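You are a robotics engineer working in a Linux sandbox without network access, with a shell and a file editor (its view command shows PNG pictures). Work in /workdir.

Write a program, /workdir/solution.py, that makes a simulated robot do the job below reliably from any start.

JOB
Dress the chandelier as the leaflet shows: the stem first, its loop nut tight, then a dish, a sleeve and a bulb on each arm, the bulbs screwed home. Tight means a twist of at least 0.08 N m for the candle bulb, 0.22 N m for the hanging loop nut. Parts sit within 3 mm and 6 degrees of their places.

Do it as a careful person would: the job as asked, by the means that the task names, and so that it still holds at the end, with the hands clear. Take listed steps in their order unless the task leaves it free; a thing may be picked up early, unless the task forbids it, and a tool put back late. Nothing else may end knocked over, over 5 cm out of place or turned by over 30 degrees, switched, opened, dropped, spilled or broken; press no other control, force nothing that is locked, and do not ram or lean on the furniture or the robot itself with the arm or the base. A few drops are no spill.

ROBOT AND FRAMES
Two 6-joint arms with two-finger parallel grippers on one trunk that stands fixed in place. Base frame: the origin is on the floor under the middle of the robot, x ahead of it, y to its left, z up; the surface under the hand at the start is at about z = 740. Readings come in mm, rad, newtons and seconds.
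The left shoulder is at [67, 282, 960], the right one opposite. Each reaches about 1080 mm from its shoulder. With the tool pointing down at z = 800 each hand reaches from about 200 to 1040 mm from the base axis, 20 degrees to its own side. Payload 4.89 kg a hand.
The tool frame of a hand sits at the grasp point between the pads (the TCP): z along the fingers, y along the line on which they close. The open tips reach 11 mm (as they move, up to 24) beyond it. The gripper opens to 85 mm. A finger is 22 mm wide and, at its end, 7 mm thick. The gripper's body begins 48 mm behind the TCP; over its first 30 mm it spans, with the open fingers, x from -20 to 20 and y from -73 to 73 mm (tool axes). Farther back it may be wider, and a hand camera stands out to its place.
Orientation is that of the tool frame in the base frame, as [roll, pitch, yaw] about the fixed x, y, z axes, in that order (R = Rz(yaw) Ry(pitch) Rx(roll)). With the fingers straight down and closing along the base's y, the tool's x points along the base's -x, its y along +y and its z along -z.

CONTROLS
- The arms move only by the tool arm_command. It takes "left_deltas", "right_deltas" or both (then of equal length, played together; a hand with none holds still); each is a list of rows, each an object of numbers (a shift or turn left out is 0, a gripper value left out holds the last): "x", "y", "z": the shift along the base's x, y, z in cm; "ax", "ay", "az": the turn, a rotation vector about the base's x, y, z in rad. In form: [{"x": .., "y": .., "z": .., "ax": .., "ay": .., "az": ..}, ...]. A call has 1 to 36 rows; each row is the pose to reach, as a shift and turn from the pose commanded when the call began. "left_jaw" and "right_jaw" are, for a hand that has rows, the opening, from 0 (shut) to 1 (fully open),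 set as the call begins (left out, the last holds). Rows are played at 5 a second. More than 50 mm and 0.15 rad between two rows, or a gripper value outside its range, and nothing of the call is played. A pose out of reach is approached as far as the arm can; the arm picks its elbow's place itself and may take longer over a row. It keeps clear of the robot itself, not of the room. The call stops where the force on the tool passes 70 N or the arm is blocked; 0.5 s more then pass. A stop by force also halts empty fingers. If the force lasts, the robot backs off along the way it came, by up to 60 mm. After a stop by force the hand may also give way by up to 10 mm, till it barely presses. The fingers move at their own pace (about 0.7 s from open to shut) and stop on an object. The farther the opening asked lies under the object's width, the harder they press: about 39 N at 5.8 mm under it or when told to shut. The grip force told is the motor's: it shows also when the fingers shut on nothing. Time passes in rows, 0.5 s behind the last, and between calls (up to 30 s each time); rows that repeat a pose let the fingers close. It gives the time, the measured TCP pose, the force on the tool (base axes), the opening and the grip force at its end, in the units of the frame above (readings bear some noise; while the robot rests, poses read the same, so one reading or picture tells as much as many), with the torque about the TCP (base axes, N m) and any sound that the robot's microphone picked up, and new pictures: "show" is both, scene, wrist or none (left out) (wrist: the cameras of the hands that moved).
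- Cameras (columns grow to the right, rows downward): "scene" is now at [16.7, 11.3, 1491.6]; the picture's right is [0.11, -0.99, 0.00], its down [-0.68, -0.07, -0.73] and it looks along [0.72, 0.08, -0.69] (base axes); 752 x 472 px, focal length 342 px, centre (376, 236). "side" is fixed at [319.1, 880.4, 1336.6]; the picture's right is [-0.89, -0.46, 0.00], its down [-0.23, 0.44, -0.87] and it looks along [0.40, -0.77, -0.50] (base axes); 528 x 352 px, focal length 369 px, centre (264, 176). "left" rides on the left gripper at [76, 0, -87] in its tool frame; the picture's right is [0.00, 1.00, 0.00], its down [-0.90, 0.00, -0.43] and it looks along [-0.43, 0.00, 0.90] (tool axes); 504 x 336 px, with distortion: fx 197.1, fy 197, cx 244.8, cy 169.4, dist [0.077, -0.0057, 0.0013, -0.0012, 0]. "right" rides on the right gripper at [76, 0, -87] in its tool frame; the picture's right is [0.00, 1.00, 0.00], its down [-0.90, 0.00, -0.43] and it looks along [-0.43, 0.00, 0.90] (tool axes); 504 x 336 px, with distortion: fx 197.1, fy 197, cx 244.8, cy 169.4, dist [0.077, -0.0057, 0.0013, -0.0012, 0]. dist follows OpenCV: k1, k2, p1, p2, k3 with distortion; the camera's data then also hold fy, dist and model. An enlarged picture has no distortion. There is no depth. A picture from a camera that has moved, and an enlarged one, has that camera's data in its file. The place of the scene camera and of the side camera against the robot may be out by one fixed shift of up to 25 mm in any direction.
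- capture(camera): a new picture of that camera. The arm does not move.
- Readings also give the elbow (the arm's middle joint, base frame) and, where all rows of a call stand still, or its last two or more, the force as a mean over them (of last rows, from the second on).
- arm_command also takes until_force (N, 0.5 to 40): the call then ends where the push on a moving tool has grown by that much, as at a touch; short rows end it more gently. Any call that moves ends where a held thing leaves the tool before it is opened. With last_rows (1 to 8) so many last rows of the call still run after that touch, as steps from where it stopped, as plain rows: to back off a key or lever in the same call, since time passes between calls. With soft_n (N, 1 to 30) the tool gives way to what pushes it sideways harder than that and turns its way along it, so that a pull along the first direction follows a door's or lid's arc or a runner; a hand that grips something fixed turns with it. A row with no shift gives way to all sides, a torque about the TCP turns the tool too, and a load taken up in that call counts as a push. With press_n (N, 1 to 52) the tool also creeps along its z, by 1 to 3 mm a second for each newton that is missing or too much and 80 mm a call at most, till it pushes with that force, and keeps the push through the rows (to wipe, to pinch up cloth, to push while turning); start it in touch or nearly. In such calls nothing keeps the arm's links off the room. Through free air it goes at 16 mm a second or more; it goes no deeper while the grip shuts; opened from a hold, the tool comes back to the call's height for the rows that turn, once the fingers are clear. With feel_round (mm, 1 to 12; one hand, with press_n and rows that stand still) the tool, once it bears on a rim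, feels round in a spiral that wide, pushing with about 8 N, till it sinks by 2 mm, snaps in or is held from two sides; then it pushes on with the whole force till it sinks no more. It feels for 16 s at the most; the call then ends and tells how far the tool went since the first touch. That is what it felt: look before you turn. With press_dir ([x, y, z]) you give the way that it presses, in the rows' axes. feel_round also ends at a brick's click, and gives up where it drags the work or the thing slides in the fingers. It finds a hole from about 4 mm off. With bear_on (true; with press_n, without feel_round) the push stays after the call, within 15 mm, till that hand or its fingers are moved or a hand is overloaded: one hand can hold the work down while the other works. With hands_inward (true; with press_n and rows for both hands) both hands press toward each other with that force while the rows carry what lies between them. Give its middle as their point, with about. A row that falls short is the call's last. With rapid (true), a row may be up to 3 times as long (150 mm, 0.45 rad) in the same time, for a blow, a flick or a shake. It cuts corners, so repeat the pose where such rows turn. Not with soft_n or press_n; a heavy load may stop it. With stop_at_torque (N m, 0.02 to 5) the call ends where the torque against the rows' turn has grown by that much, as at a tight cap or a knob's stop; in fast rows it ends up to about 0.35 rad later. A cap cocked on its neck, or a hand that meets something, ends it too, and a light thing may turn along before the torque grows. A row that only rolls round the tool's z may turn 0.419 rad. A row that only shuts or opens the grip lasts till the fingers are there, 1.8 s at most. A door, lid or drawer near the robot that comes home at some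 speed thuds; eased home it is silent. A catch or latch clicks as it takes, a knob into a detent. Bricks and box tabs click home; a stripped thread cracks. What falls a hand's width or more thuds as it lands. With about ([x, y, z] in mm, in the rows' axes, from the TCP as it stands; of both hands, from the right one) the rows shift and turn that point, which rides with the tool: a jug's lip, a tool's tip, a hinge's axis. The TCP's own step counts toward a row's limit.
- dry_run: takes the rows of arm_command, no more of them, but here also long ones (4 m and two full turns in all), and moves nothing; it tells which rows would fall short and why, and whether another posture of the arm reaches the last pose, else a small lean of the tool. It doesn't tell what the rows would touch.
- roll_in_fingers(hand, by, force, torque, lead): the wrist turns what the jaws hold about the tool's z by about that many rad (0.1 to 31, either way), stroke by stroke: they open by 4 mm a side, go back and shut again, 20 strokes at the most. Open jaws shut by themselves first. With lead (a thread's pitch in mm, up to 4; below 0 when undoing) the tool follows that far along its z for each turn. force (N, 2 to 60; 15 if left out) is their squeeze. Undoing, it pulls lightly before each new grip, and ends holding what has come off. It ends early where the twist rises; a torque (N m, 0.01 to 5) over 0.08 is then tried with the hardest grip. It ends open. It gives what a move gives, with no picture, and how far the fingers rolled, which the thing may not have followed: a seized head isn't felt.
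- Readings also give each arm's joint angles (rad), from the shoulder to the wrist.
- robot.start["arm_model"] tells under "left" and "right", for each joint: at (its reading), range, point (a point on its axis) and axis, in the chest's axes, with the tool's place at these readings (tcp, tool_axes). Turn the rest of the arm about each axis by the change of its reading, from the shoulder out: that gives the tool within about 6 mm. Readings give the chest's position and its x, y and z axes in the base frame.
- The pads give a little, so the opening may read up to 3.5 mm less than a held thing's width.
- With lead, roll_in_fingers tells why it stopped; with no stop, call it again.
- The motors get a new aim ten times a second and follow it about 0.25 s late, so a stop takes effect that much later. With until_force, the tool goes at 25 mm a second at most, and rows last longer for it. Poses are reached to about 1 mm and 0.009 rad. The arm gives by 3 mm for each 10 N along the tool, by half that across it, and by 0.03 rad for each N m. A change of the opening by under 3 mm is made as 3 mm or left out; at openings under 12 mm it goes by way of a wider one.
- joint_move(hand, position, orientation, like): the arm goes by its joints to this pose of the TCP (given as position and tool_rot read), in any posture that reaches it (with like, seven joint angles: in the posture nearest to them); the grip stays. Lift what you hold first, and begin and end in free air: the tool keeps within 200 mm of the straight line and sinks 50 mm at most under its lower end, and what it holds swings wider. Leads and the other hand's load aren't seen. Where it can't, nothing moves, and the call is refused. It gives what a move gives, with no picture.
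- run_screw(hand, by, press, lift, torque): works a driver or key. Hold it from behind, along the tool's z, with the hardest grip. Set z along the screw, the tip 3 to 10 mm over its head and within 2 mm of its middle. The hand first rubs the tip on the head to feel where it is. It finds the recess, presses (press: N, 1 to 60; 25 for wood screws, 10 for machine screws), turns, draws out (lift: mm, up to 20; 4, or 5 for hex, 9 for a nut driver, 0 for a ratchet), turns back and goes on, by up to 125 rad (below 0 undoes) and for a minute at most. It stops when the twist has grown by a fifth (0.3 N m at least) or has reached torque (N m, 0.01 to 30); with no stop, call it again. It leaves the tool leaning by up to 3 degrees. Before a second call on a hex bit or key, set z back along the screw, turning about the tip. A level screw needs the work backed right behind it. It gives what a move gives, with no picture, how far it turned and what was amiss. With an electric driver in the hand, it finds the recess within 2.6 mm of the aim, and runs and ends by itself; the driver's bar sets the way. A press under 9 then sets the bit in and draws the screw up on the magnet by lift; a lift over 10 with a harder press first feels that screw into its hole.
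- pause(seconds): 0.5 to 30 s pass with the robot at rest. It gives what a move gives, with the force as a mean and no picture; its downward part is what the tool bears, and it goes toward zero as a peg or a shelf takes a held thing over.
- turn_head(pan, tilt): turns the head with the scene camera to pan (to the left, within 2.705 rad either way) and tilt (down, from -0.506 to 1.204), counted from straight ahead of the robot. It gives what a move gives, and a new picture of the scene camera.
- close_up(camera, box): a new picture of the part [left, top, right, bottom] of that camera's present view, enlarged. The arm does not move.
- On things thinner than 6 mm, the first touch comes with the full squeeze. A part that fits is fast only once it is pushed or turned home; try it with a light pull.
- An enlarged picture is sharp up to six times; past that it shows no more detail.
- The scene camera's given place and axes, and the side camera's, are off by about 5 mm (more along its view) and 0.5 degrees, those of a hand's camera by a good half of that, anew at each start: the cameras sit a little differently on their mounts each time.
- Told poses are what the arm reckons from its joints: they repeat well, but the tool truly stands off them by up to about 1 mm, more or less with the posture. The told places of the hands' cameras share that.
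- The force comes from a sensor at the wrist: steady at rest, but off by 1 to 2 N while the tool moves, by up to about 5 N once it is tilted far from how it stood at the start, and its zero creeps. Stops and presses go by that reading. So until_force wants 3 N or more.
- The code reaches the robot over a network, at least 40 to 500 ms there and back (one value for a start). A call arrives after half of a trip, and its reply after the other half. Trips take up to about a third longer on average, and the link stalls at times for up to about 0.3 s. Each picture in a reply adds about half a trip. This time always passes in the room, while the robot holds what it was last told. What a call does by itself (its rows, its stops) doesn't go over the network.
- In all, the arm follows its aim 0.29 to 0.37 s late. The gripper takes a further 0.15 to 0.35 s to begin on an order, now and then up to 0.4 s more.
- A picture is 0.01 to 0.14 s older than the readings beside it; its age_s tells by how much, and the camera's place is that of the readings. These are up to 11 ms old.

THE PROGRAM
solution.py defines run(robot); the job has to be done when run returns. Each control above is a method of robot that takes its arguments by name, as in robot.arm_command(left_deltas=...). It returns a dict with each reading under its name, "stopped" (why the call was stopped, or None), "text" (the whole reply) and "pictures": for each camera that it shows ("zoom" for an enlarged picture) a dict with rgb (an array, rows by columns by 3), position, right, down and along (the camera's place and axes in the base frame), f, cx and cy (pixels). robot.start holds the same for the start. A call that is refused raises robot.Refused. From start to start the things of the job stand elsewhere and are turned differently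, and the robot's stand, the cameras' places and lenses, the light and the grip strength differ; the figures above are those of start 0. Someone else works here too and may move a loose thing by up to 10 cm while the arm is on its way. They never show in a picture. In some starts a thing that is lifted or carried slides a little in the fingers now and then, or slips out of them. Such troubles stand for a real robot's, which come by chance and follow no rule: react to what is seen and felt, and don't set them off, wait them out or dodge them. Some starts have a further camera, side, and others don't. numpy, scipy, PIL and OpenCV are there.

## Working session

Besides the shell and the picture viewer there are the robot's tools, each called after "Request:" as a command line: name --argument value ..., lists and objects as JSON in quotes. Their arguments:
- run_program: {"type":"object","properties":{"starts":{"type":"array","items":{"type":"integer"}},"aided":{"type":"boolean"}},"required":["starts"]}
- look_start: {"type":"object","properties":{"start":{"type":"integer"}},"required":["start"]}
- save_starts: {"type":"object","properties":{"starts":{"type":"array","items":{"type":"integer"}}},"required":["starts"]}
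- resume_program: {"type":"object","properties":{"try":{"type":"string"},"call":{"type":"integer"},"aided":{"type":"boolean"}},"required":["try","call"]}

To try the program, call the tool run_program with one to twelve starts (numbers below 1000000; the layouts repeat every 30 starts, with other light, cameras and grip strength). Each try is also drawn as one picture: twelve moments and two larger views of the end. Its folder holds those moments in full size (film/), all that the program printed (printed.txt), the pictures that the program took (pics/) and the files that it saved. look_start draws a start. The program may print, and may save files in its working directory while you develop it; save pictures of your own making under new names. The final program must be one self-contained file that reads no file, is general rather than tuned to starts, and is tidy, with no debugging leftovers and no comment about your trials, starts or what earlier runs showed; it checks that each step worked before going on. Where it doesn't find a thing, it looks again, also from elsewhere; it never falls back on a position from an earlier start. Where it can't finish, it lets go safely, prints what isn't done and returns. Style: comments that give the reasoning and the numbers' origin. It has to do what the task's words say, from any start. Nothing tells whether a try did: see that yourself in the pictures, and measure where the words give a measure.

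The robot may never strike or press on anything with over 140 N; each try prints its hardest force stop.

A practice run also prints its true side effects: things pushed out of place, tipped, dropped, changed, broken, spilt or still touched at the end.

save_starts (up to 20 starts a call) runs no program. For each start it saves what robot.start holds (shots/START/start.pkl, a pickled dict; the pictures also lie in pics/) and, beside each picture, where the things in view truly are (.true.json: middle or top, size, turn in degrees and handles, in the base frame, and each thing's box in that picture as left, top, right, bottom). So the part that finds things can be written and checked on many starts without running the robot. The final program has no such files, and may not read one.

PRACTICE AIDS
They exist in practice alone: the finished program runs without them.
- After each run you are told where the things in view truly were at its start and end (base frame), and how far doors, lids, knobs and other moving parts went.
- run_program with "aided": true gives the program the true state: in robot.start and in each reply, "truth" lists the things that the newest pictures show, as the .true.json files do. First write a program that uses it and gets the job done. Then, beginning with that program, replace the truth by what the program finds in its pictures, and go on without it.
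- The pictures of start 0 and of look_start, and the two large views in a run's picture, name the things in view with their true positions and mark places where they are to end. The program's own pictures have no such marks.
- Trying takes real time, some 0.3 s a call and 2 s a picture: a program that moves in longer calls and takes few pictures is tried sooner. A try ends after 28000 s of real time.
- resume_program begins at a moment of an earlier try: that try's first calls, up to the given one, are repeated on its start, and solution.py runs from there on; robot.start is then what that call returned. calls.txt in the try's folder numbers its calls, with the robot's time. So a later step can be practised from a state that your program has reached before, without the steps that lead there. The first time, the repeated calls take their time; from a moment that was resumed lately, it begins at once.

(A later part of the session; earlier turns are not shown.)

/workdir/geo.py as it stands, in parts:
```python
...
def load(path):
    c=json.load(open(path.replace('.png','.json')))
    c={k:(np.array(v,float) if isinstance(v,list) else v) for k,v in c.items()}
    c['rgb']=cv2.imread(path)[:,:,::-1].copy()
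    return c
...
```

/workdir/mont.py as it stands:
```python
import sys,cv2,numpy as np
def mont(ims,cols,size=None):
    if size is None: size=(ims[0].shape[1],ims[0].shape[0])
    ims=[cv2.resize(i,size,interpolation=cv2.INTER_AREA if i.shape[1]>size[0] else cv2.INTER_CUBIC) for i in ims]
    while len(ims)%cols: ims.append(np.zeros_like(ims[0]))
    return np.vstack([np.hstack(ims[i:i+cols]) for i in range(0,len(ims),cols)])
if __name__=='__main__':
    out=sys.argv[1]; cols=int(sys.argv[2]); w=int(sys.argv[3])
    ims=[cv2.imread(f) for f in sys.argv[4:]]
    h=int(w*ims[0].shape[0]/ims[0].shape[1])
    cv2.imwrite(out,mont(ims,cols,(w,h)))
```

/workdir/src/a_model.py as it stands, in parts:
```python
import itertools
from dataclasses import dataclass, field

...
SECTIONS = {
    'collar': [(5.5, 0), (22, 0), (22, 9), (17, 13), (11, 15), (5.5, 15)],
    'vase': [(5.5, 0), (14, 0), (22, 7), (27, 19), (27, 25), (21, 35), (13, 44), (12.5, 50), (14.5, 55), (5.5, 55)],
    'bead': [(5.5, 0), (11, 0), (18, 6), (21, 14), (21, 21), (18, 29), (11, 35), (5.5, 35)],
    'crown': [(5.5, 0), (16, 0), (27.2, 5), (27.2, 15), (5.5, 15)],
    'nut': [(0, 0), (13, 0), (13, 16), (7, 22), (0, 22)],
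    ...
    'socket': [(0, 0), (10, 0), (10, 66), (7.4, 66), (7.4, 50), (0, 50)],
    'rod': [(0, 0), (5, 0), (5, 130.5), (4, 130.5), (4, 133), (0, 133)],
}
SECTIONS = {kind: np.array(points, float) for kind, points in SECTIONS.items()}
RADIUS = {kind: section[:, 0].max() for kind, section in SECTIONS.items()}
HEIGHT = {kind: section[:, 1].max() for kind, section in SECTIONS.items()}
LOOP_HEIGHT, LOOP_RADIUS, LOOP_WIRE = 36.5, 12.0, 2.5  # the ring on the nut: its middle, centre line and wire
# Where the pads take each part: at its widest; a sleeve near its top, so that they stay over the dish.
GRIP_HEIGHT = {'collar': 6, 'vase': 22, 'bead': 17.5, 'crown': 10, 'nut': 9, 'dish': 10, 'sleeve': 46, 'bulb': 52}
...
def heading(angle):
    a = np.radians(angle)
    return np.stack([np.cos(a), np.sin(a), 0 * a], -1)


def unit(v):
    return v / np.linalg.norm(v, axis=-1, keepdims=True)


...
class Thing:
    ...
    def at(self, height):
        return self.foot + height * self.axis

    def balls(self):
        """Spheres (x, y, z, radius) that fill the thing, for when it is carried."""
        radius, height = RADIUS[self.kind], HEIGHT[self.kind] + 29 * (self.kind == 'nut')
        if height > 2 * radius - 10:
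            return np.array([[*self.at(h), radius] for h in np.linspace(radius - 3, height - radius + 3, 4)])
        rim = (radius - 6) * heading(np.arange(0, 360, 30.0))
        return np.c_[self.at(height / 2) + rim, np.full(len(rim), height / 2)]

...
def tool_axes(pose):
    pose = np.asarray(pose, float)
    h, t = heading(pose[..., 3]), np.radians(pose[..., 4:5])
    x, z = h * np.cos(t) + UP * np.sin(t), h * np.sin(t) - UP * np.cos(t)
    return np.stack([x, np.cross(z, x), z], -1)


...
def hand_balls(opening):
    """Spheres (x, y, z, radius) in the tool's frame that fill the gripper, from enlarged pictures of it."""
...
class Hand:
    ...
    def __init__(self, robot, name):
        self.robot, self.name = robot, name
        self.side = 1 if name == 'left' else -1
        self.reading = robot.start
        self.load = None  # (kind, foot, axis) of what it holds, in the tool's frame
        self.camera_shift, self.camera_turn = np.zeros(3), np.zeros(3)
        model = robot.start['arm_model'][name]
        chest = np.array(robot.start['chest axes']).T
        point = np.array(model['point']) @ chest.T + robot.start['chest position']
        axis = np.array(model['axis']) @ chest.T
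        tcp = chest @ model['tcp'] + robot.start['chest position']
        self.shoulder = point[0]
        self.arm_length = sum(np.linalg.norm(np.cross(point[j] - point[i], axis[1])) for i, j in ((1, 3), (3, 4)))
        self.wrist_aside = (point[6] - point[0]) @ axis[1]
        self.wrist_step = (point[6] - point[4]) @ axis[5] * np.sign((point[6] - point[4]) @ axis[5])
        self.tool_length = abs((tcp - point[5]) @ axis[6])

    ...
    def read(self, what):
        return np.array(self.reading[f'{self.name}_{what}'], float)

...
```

View /workdir/v/a.png

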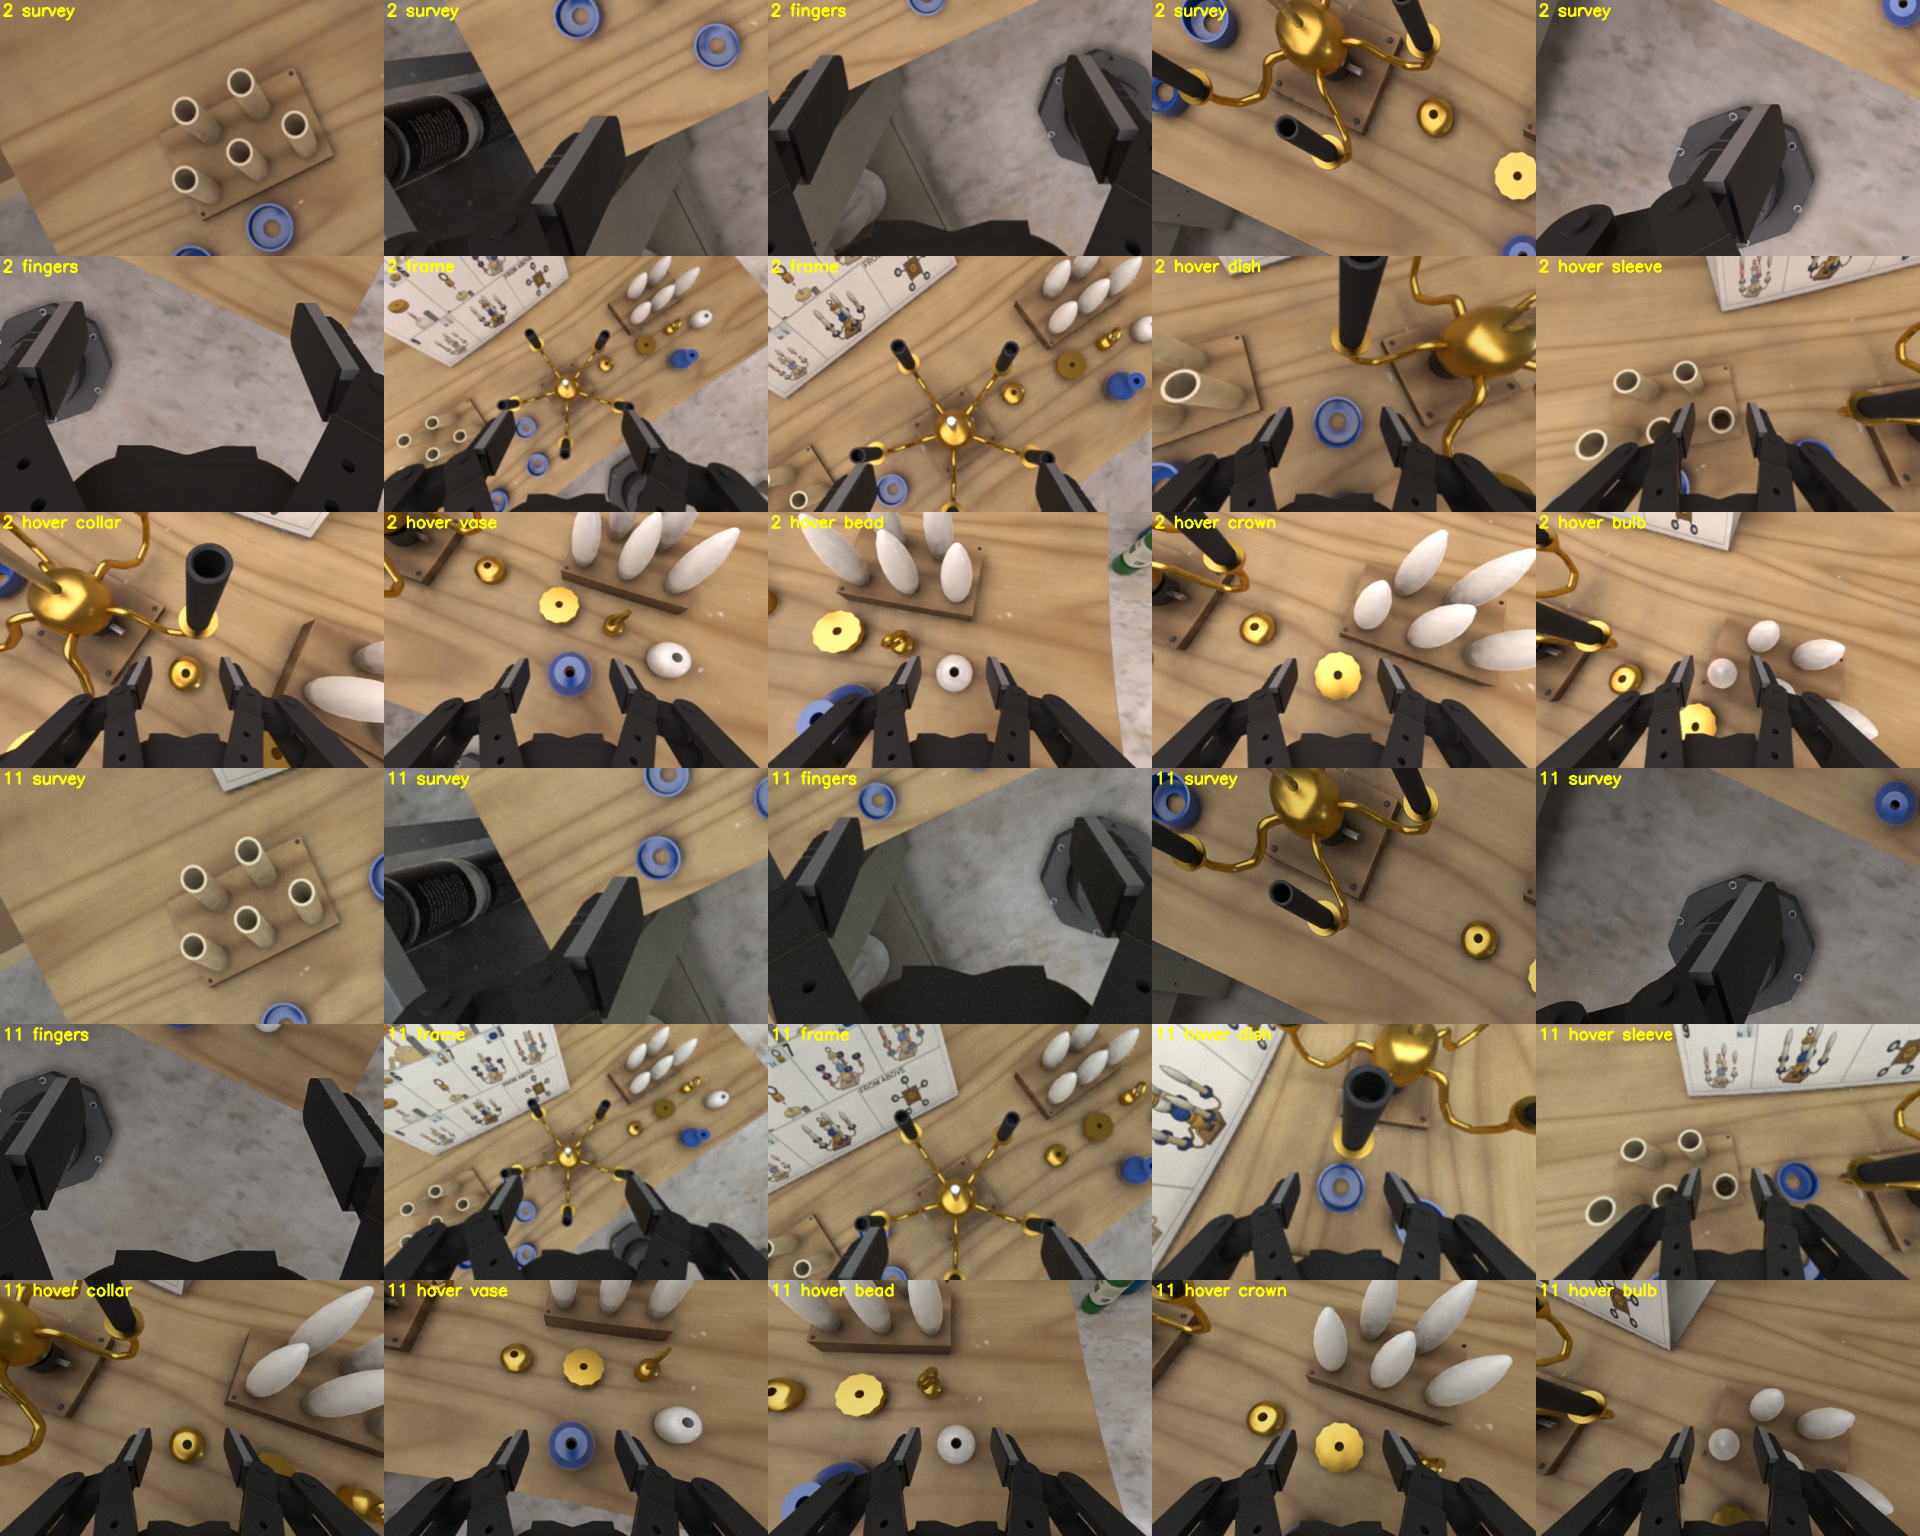

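```bash
cd /workdir && python3 - <<'E'
import pickle,cv2,numpy as np
from mont import mont
ims=[]
for s,ids in ((2,(0,2,10,11)),(11,(0,2,10,11)),(21,(0,2,4,9))):
    D=pickle.load(open(f'runs/007_start{s}/data.pkl','rb'))['data']
    for i in ids:
        d=D[i]; p=d['pics'][{0:0,2:2}.get(i,0)]
        im=cv2.imdecode(p['rgb'],1).astype('f4')
        L=np.log(cv2.GaussianBlur(im,(0,0),1)+6)
        a=L[...,1]-L[...,2]; b=L[...,0]-L[...,1]
        m=(a>.15)&(L[...,1]>4)
        wa,wb=np.median(a[m]),np.median(b[m]); print(s,i,wa,wb,np.median(L[...,1][m]))
        A=np.clip(128+(a-wa)*300,0,255).astype('u1'); B=np.clip(128+(b-wb)*400,0,255).astype('u1')
        if len(ims)<30 and (s!=21 or i in(2,4)): ims+=[im[:,:,::-1].astype('u1'),cv2.merge([A]*3),cv2.merge([B]*3)]
cv2.imwrite('v/a.png',mont(ims,6,(330,220)))
E
```

```text
2 0 0.30564928 0.22142315 4.845434
2 2 0.31386805 0.22690058 4.9141097
2 10 0.29155874 0.21544075 5.0252323
2 11 0.30019474 0.21488595 5.067272
11 0 0.29161716 0.15323234 4.9591455
11 2 0.30760574 0.18587542 4.855552
11 10 0.2921586 0.174963 4.8048143
11 11 0.3031199 0.1742413 4.759012
21 0 0.2793517 0.15538502 4.78315
21 2 0.33646655 0.20435715 4.7336893
21 4 0.28053236 0.15015388 4.893155
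21 9 0.3292067 0.19488192 4.7458344
```

View /workdir/v/a.png

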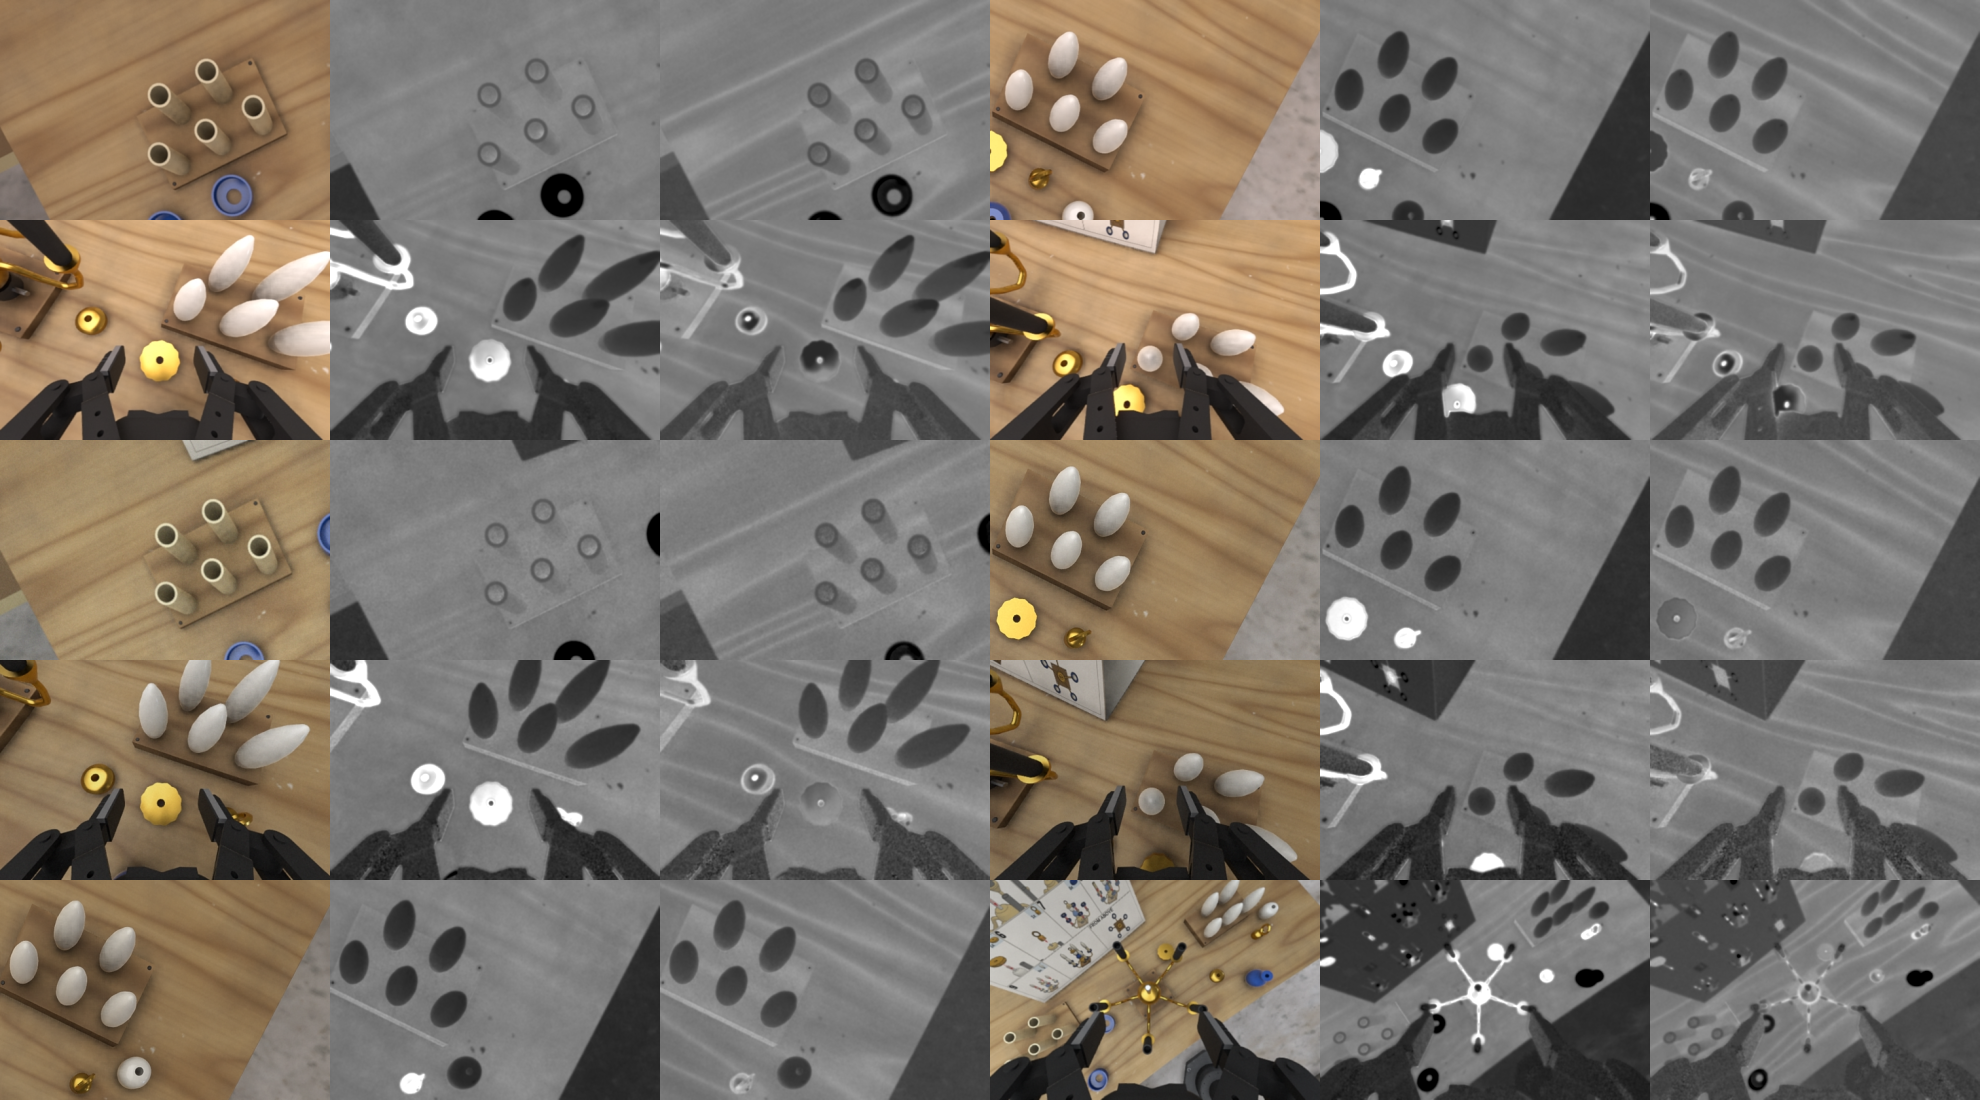

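```bash
cd /workdir && cat > src/b_vision.py <<'E'


# ---------------------------------------------------------------------------
# Seeing. A thing is found by the colours on either side of its outline and measured by its edges.
# ---------------------------------------------------------------------------

def section_map(section, scale=5):
    """The section as a bitmap, a little shrunk so that a ray may graze the surface."""
    bitmap = np.zeros((scale * 200, scale * 40), np.uint8)
    cv2.fillPoly(bitmap, [np.round(scale * (section + [0, 10])).astype(np.int32)], 1)
    return cv2.erode(bitmap, np.ones((3, 3), np.uint8)) > 0


SECTION_MAPS = {kind: section_map(section) for kind, section in SECTIONS.items()}


def inside(thing, points):
    found = False
    for piece in thing.pieces():
        relative = points - piece.foot
        height = relative @ piece.axis
        radius = np.sqrt(np.maximum((relative ** 2).sum(-1) - height ** 2, 0))
        rows, columns = np.clip(5 * height + 50.5, 0, 999), np.clip(5 * radius + 0.5, 0, 199)
        found = found | SECTION_MAPS[piece.kind][rows.astype(int), columns.astype(int)]
    return found


def outline(thing, eye, count=48):
    """The visible edges: their points, their normals across the line of sight, and which of them lie against the ground."""
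    points, tangents, outward = [], [], []
    for piece in thing.pieces():
        section = SECTIONS[piece.kind]
        side = np.roll(section, -1, 0) - section
        normal = unit(np.c_[side[:, 1], -side[:, 0]])
        eye_height = (eye - piece.foot) @ piece.axis
        toward = eye - piece.at(eye_height) + 1e-6
        eye_radius = np.linalg.norm(toward)
        axes = np.array([toward / eye_radius, np.cross(piece.axis, toward / eye_radius), piece.axis])

        def turned(flat, angle):
            return np.c_[flat[:, 0] * np.cos(angle), flat[:, 0] * np.sin(angle), flat[:, 1]] @ axes

        # A circle of the shape shows where one of its two faces turns away, or where they meet sharply.
        angles = (np.arange(count) + 0.5) * 2 * np.pi / count
        bias = (normal * ([0, eye_height] - section)).sum(1)
        facing = np.outer(normal[:, 0] * eye_radius, np.cos(angles)) + bias[:, None] > 0
        before, earlier = np.roll(facing, 1, 0), np.roll(normal, 1, 0)
        sharp = (normal * earlier).sum(1) < 0.3
        corner, step = np.nonzero(((facing != before) | (facing & sharp[:, None])) & (section[:, :1] > 0))
        points.append(piece.foot + turned(section[corner], angles[step]))
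        tangents.append(np.cross(piece.axis, turned(section[corner], angles[step])))
        outward.append(turned((normal + earlier)[corner], angles[step]))
        # A face shows along the two lines on which it turns away.
        for face in np.nonzero((np.abs(bias) < np.abs(normal[:, 0]) * eye_radius) & (section[:, 0] + side[:, 0] > 0))[0]:
            shares = np.arange(1.5, np.linalg.norm(side[face]), 3.0)[:, None] / np.linalg.norm(side[face])
            for angle in np.arccos(-bias[face] / (normal[face, 0] * eye_radius)) * np.array([-1, 1]):
                points.append(piece.foot + turned(section[face] + shares * side[face], angle))
                tangents.append(turned(side[face] + 0 * shares, angle))
                outward.append(turned(normal[face] + 0 * shares, angle))
    points, tangents, outward = map(np.concatenate, (points, tangents, outward))
    sight = unit(eye - points)
    normals = unit(np.cross(tangents, sight))
    normals *= np.where((normals * outward).sum(1) < 0, -1, 1)[:, None]
    along = np.arange(1.0, 1.2 * max(HEIGHT[thing.kind], 50), 1.0)[:, None, None]
    seen = ~inside(thing, points + along * sight).any(0)
    points, normals, sight = points[seen], normals[seen], sight[seen]
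    free = ~inside(thing, points + normals + np.r_[-along[::2], along[::2]] * sight).any(0)
    return points, normals, free


def ramp(value, low, high):
    return np.clip((value - low) / (high - low), 0, 1)


class View:
    """One enlarged picture of a hand's camera (those have no distortion)."""

    def __init__(self, picture, tool_position, tool_axes, opening, mount):
        self.focal, self.centre = picture['f'], np.array([picture['cx'], picture['cy']]) - 0.5
        self.told = np.array(picture['position']), np.array([picture[way] for way in ('right', 'down', 'along')])
        self.tool_axes = tool_axes
        self.correct(mount)
        rgb = cv2.GaussianBlur(picture['rgb'].astype('f4'), (0, 0), 0.9)
        red, green, blue = cv2.split(rgb)
        self.tones = np.dstack([green, 2.5 * (green - blue), 2.5 * (red - green)])
        # Ratios of the channels do not change with shade, and against the bench's own they lose the colour cast.
        logs = np.log(np.dstack([green + 6, (green + 6) / (blue + 6), (red + 6) / (green + 6)]))
        wooden = (np.abs(logs[..., 1] - 0.32) < 0.17) & (logs[..., 2] > 0.06) & (green > 50)
        light, yellow, warm = cv2.split(logs - np.median(logs[wooden | ~wooden.any()], 0))
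        lit = ramp(light, -1.1, -0.7)
        self.colours = {
            'brass': ramp(yellow, 0.12, 0.3),
            'blue': ramp(yellow, -0.36, -0.46),
            'white': ramp(yellow + warm, -0.15, -0.28) * ramp(yellow, -0.48, -0.38) * lit,
            'cream': ramp(warm, -0.02, -0.07) * ramp(np.abs(yellow), 0.25, 0.18) * lit,
            'black': (1 - lit) * ramp(np.abs(yellow + 0.2), 0.45, 0.3)}
        self.colours['wood'] = 1 - np.maximum.reduce(list(self.colours.values()))
        self.clear = np.ones(green.shape, 'f4')
        balls = hand_balls(opening)
        self.hide(np.c_[tool_position + balls[:, :3] @ tool_axes.T, balls[:, 3] + 1][balls[:, 0] < 40])

    def correct(self, mount):
        """The camera sits off its told place by mount: a shift and a turn in the tool's axes."""
        self.eye = self.told[0] + self.tool_axes @ mount[:3]
        self.axes = Rotation.from_rotvec(self.tool_axes @ mount[3:]).apply(self.told[1])

    def depth(self, points):
        return np.maximum((points - self.eye) @ self.axes[2], 1.0)

    def project(self, points):
        return self.centre + self.focal * ((points - self.eye) @ self.axes[:2].T) / self.depth(points)[..., None]

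    def sample(self, image, points):
        """The image's values where these points (rows, columns, 3) are seen; 0 outside of it."""
        return cv2.remap(image, self.project(points).astype('f4'), None, cv2.INTER_LINEAR)

    def hide(self, balls):
        depth = self.depth(balls[:, :3])
        for (u, v), size in zip(self.project(balls[:, :3])[depth > 30], (self.focal * balls[:, 3] / depth)[depth > 30]):
            cv2.circle(self.clear, (round(u), round(v)), round(size), 0, -1)

    def match(self, thing, shifts):
        """For the thing moved by each shift: how well its colour ends at its outline (0 to 1), and the share in view."""
        points, normals, free = outline(thing, self.eye, 32)
        free &= (points - thing.foot) @ thing.axis >= COLOURED_FROM.get(thing.kind, -1)
        points, probe = points[free] + shifts[:, None], 1.8 * normals[free]
        colour, seen = self.colours[COLOUR[thing.kind]], self.sample(self.clear, points + probe)
        within, beyond = self.sample(colour, points - probe), self.sample(colour, points + probe)
        ground = 0.7 + 0.3 * self.sample(self.colours['wood'], points + probe)
        good = (seen * np.maximum(within - beyond, 0) * ground).sum(1)
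        return good / np.maximum(seen.sum(1), 0.6 * free.sum()), seen.mean(1)

    def edges(self, thing, reach):
        """For each point of the outline, how far outward the picture's nearest clear edge lies, and its weight."""
        points, normals, _ = outline(thing, self.eye)
        pixel = np.median(self.depth(points)) / self.focal
        offsets = np.arange(-round(2 * reach / pixel) - 4, round(2 * reach / pixel) + 5) * pixel / 2
        lines = points[:, None] + offsets[:, None] * normals[:, None]
        tones = self.sample(self.tones, lines)
        slope = np.linalg.norm(tones[:, 4:] - tones[:, :-4], axis=2) / (tones[..., 0].mean(1, keepdims=True) + 25)
        offsets = offsets[2:-2]
        peaks = slope * (slope == ndimage.maximum_filter1d(slope, 3, 1))
        peaks[:, [0, -1]] = 0
        best = np.clip((np.sqrt(peaks) / (1 + (offsets / reach) ** 2)).argmax(1), 1, len(offsets) - 2)
        left, peak, right = (slope[np.arange(len(best)), best + i] for i in (-1, 0, 1))
        offset = offsets[best] + np.clip((right - left) / (2 * peak - left - right + 1e-6), -1, 1) * pixel / 4
        within = self.sample(np.ones_like(self.clear), lines[:, [0, -1]]).min(1) > 0.99
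        return points, normals, offset, ramp(peak, 0.04, 0.2) * within * (peak >= np.maximum(left, right))

    def fit(self, thing, reach=3.0, lift=0.0, lean=0.0):
        """Move the thing onto its edges. It may rise by about lift (mm) and lean by about lean (degrees)."""
        guess, thing = thing, replace(thing)
        pixel = self.depth(thing.at(HEIGHT[thing.kind])) / self.focal
        slack = np.array([50, 50, lift + 1e-3, *[np.radians(lean + 1e-3)] * 2, 1e-5])
        moved = np.zeros(6)
        for reach in np.geomspace(max(reach, 2 * pixel), max(0.7, 1.5 * pixel), 6):
            points, normals, offset, weight = self.edges(thing, reach)
            pivot = thing.at(GRIP_HEIGHT.get(thing.kind, 0))
            rows = np.c_[normals, np.cross(points - pivot, normals)]
            step = np.zeros(6)
            for _ in range(4):
                agree = weight / (1 + ((offset - rows @ step) / (0.4 * reach)) ** 2) ** 2
                step = np.linalg.solve(rows.T * agree @ rows + np.diag(slack ** -2.0),
                                       rows.T @ (agree * offset) - moved / slack ** 2)
            moved += step
            turn = Rotation.from_rotvec(step[3:])
            thing.foot, thing.axis = pivot + step[:3] + turn.apply(thing.foot - pivot), turn.apply(thing.axis)
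        thing.score = float(np.mean(weight * (np.abs(offset - rows @ step) < 0.7 * reach)))
        return thing
E
python3 - <<'E'
import re
p='/workdir/src/a_model.py'; s=open(p).read()
s=s.replace("from dataclasses import dataclass, field","from dataclasses import dataclass, field, replace")
s=s.replace("""    'rod': [(0, 0), (5, 0), (5, 130.5), (4, 130.5), (4, 133), (0, 133)],
}""","""    'rod': [(0, 0), (5, 0), (5, 130.5), (4, 130.5), (4, 133), (0, 133)],
    'ball': [(0, 0), (20, 3), (31, 12), (35, 22), (31, 32), (20, 41), (0, 44)],
    'loop': [(12 + 2.5 * np.cos(a), 2.5 * np.sin(a)) for a in np.radians(np.arange(22.5, 360, 45))],
}""")
s=s.replace("LOOP_HEIGHT, LOOP_RADIUS, LOOP_WIRE = 36.5, 12.0, 2.5  # the ring on the nut: its middle, centre line and wire\n",
"""LOOP_HEIGHT = 36.5  # the middle of the ring on the nut
COLOUR = {'collar': 'brass', 'vase': 'blue', 'bead': 'white', 'crown': 'brass', 'nut': 'brass', 'dish': 'blue',
          'sleeve': 'cream', 'bulb': 'white', 'socket': 'black', 'ball': 'brass'}
COLOURED_FROM = {'bulb': 24}  # a bulb's cap is metal
""")
s=s.replace("""    def balls(self):""","""    def pieces(self):
        if self.kind != 'nut':
            return [self]
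        return [self, Thing('loop', self.at(LOOP_HEIGHT), unit(np.cross(self.axis, heading(self.loop))))]

    def balls(self):""")
open(p,'w').write(s)
E
cat > lab.py <<'E'
import pickle,sys
exec(''.join(open('/workdir/src/'+f).read() for f in ('a_model.py','b_vision.py')))
from mont import mont
np.set_printoptions(precision=2, suppress=True, linewidth=200)
def mkview(d,i=0,mount=np.zeros(6)):
    p=dict(d['pics'][i]); p['rgb']=cv2.imdecode(p['rgb'],1)
    if 'dist' in p:
        K=np.array([[p['f'],0,p['cx']-.5],[0,p['fy'],p['cy']-.5],[0,0,1]]); K2=K.copy(); K2[1,1]=p['f']
        p['rgb']=cv2.undistort(p['rgb'],K,np.array(p['dist']),None,K2)
    v=View(p,d['pose'][:3],d['axes'],d['opening'],d.get('mount',mount)); v.rgb=p['rgb']; return v
def draw(v,things,s=2,crop=None,label=True):
    im=cv2.resize(v.rgb[:,:,::-1],None,fx=s,fy=s,interpolation=cv2.INTER_CUBIC)
    for t in things:
        P,N,F=outline(t,v.eye)
        for (u,w),f in zip((v.project(P)+.5)*s-.5,F):
            if abs(u)<1e4 and abs(w)<1e4: cv2.circle(im,(int(u*16),int(w*16)),20,(0,255,0) if f else (0,0,255),-1,cv2.LINE_AA,4)
        if label:
            u,w=np.clip(v.project(t.foot)*s,-1e4,1e4); cv2.putText(im,'%s %.2f'%(t.kind,t.score),(int(u)+10,int(w)+10),0,.5,(0,255,255),1)
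    return im
E
cat > t1.py <<'E'
from lab import *
import time
D=pickle.load(open('runs/008_start1/data.pkl','rb'))['data']
ims=[]
for i in (1,9,13,17,25,16):
    d=D[i]; v=mkview(d); t0=time.time()
    h=v.fit(Thing(d['kind'],d['held']),4,3,3); print(d['kind'],h.foot-d['held'],h.axis,h.score,time.time()-t0)
    T=[h]
    if d['tag']=='beside':
        t=v.fit(Thing('socket',d['target']),4,3); T.append(t); print(t.foot-d['target'],t.score)
    ims.append(draw(v,T))
cv2.imwrite('v/a.png',mont(ims,3,(660,436)))
E
python3 t1.py
```

```text
collar [-3.09 -1.45 -1.64] [-0.03  0.02  1.  ] 0.7917646169662476 0.03695178031921387
bead [-2.71 -0.17 -2.41] [-0.   -0.01  1.  ] 0.9531536102294922 0.03168988227844238
crown [-2.98 -1.21 -1.83] [-0.01  0.    1.  ] 0.7227844595909119 0.030580520629882812
dish [0.29 1.7  0.27] [-0.01  0.01  1.  ] 0.7660501003265381 0.04262971878051758
sleeve [0.13 1.39 1.03] [-0.  0.  1.] 0.938777506351471 0.03174090385437012
dish [0.15 1.81 0.68] [-0.01  0.01  1.  ] 0.806840181350708 0.03637242317199707
[-0.53  1.46  2.84] 0.718965470790863
```

View /workdir/v/a.png

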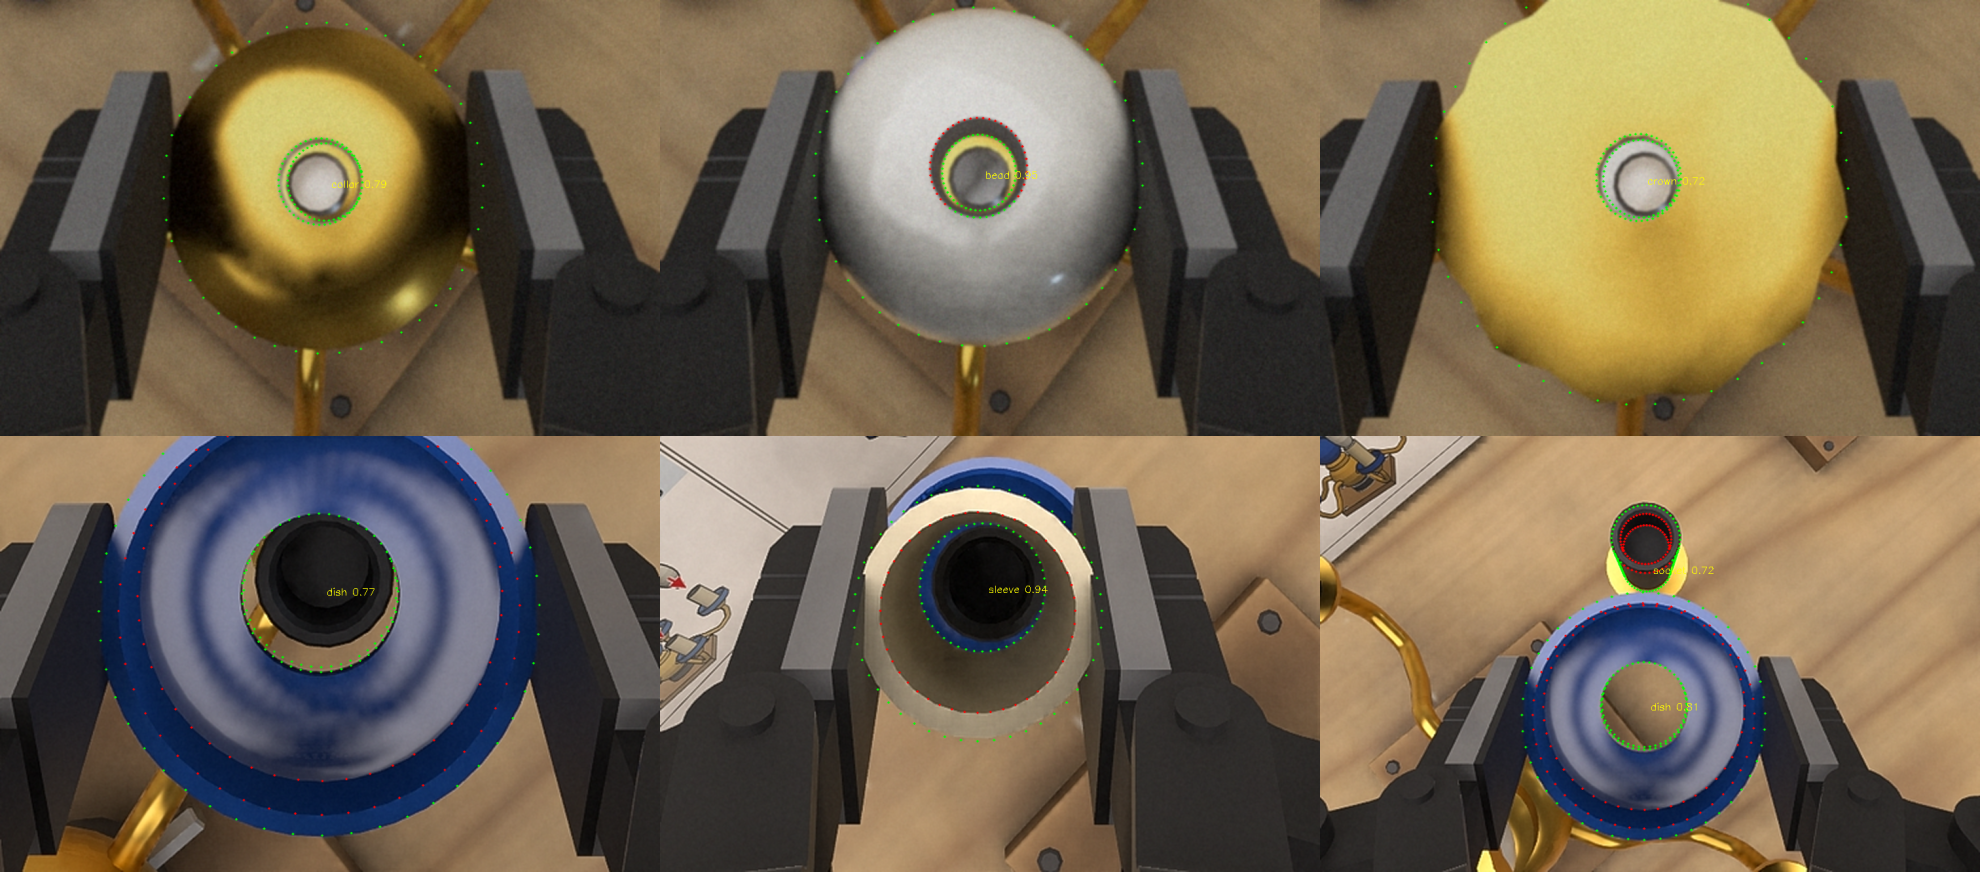

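```bash
cd /workdir && cat >> src/b_vision.py <<'E'

    def search(self, thing, reach, step):
        """The likely places for the thing within reach of where it is, at the same height, best first."""
        ticks = np.arange(-reach, reach + step / 2, step)
        shifts = np.stack(np.meshgrid(ticks, ticks, [0.0]), -1)[:, :, 0]
        colour = cv2.dilate(self.colours[COLOUR[thing.kind]] * self.clear, np.ones((5, 5), np.uint8))
        # Only where its colour shows on most of a ring inside of it is the outline worth trying.
        ring = thing.at(GRIP_HEIGHT.get(thing.kind, HEIGHT[thing.kind] / 2)) + 0.7 * RADIUS[thing.kind] * heading(np.arange(0, 360, 60.0))
        likely = np.mean([self.sample(colour, point + shifts) for point in ring], 0) > 0.4
        scores = np.zeros(likely.shape)
        cells = np.round(shifts[..., :2] / 30) @ [1000, 1]
        for cell in np.unique(cells[likely]):
            here = likely & (cells == cell)
            middle = shifts[here].mean(0)
            scores[here] = self.match(replace(thing, foot=thing.foot + middle), shifts[here] - middle)[0]
        peaks = (scores == ndimage.maximum_filter(scores, round(20 / step))) & (scores > 0.3)
        found = []
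        for shift in shifts[peaks]:
            fitted = self.fit(replace(thing, foot=thing.foot + shift), step, lift=1.0)
            fitted.score = self.match(fitted, np.zeros((1, 3)))[0][0] * (0.5 + 0.5 * fitted.score)
            found.append(fitted)
        return sorted(found, key=lambda thing: -thing.score)
E
cat > t2.py <<'E'
from lab import *
import time
ims=[]
for s in map(int,sys.argv[1].split(',')):
    P=pickle.load(open(f'runs/007_start{s}/data.pkl','rb')); D=P['data']
    for i,j in eval(sys.argv[2]):
        d=D[i]; t0=time.time(); v=mkview(d,j); T=[]
        for kind in ('collar','vase','bead','crown','nut','dish','sleeve','bulb','socket','ball'):
            z=740+{'sleeve':8,'bulb':3.5,'socket':78,'ball':36}.get(kind,0)
            T+=v.search(Thing(kind,np.array([800,0,z])),600,3.)
        out=[]
        for t in sorted(T,key=lambda t:-t.score):
            if t.score<.25: continue
            e=min([np.linalg.norm((f-t.foot)[:2]) for k,f in P['things'] if k==t.kind],default=-1)
            out.append('%s %.2f%s'%(t.kind,t.score,'' if 0<=e<6 else '(%d,%d)'%tuple(t.foot[:2])))
        print(s,i,j,'%.1fs'%(time.time()-t0),', '.join(out))
        ims.append(draw(v,[t for t in T if t.score>.35]))
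cv2.imwrite('v/a.png',mont(ims,3,(660,436)))
E
python3 t2.py 2,11 "[(0,0),(0,2),(2,0),(2,2),(4,1),(10,0)]"
```

```text
2 0 0 1.5s dish 0.75, sleeve 0.57, vase 0.51(819,371), sleeve 0.44, sleeve 0.41, sleeve 0.40, sleeve 0.28
2 0 2 2.9s collar 0.90, dish 0.76, socket 0.73(739,-42), dish 0.68, socket 0.65(879,150), socket 0.65(739,105), crown 0.56, vase 0.56(818,186), ball 0.43(839,34), vase 0.36(723,211), socket 0.33(738,-24), collar 0.28(816,-219), socket 0.26(739,-58), ball 0.25(888,125)
2 2 0 3.1s dish 0.55(822,175), collar 0.52, socket 0.51(740,-48), socket 0.49(878,-92), vase 0.44(819,164), socket 0.42(741,97), crown 0.42, ball 0.41(840,21), nut 0.36(827,-103), dish 0.31(726,200), ball 0.29(886,-65)
2 2 2 2.2s bulb 0.96, bulb 0.94, bulb 0.93, bulb 0.93, bulb 0.90, bulb 0.70(784,-364), bead 0.54, nut 0.46(813,-302), bead 0.31(902,-231), bead 0.31(904,-297), bead 0.30(966,-263), bead 0.30(965,-331), bead 0.27(900,-361)
2 4 1 6.3s vase 0.71, bulb 0.67, bulb 0.66, crown 0.63, bulb 0.58, dish 0.55, bulb 0.50, vase 0.50(819,182), bead 0.41, ball 0.40(841,30), socket 0.37(879,-87), bulb 0.34, collar 0.32, nut 0.32(814,-301), sleeve 0.30, bead 0.27(895,-250), bead 0.27(966,-364)
2 10 0 2.9s bulb 0.84, bulb 0.69, bulb 0.65, collar 0.58, bulb 0.52(944,-321), bulb 0.47, socket 0.37(879,-91), collar 0.31(889,-36), bead 0.28(903,-305), bead 0.28(903,-232), crown 0.27, bead 0.27(973,-268), bead 0.25(909,-389)
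11 0 0 1.3s sleeve 0.58, sleeve 0.56, sleeve 0.54(886,413), sleeve 0.43(945,318), vase 0.42(778,373), sleeve 0.30
11 0 2 2.4s collar 0.83, dish 0.76, socket 0.68(736,-41), dish 0.66, vase 0.59(784,208), vase 0.56(875,185), socket 0.54(736,102), socket 0.53(874,147), ball 0.44(836,31)
11 2 0 2.7s socket 0.69(741,-45), dish 0.61, collar 0.58, socket 0.50(882,-91), ball 0.38(841,25), socket 0.38(742,102), nut 0.38(796,-173), vase 0.35(790,196), ball 0.33(889,-63)
11 2 2 2.0s bulb 0.87, bulb 0.85, bulb 0.80, bulb 0.80, bulb 0.79, crown 0.50, nut 0.49(811,-363), bead 0.31(971,-265), bead 0.30(971,-334), bead 0.30(906,-233), bead 0.27(907,-298), bead 0.27(910,-371)
11 4 1 6.2s crown 0.71, bulb 0.66, bulb 0.64, bulb 0.64, bulb 0.52, bulb 0.46, vase 0.45, collar 0.40, nut 0.37(807,-359), ball 0.33(839,26), sleeve 0.28(887,284), bead 0.26(893,-253), socket 0.26(876,-90)
11 10 0 2.5s bulb 0.76, bulb 0.74, bulb 0.70, bulb 0.65, collar 0.65, bulb 0.61, crown 0.39, bead 0.31(908,-302), bead 0.30(908,-225), bead 0.30(908,-379), bead 0.27(981,-264)
```

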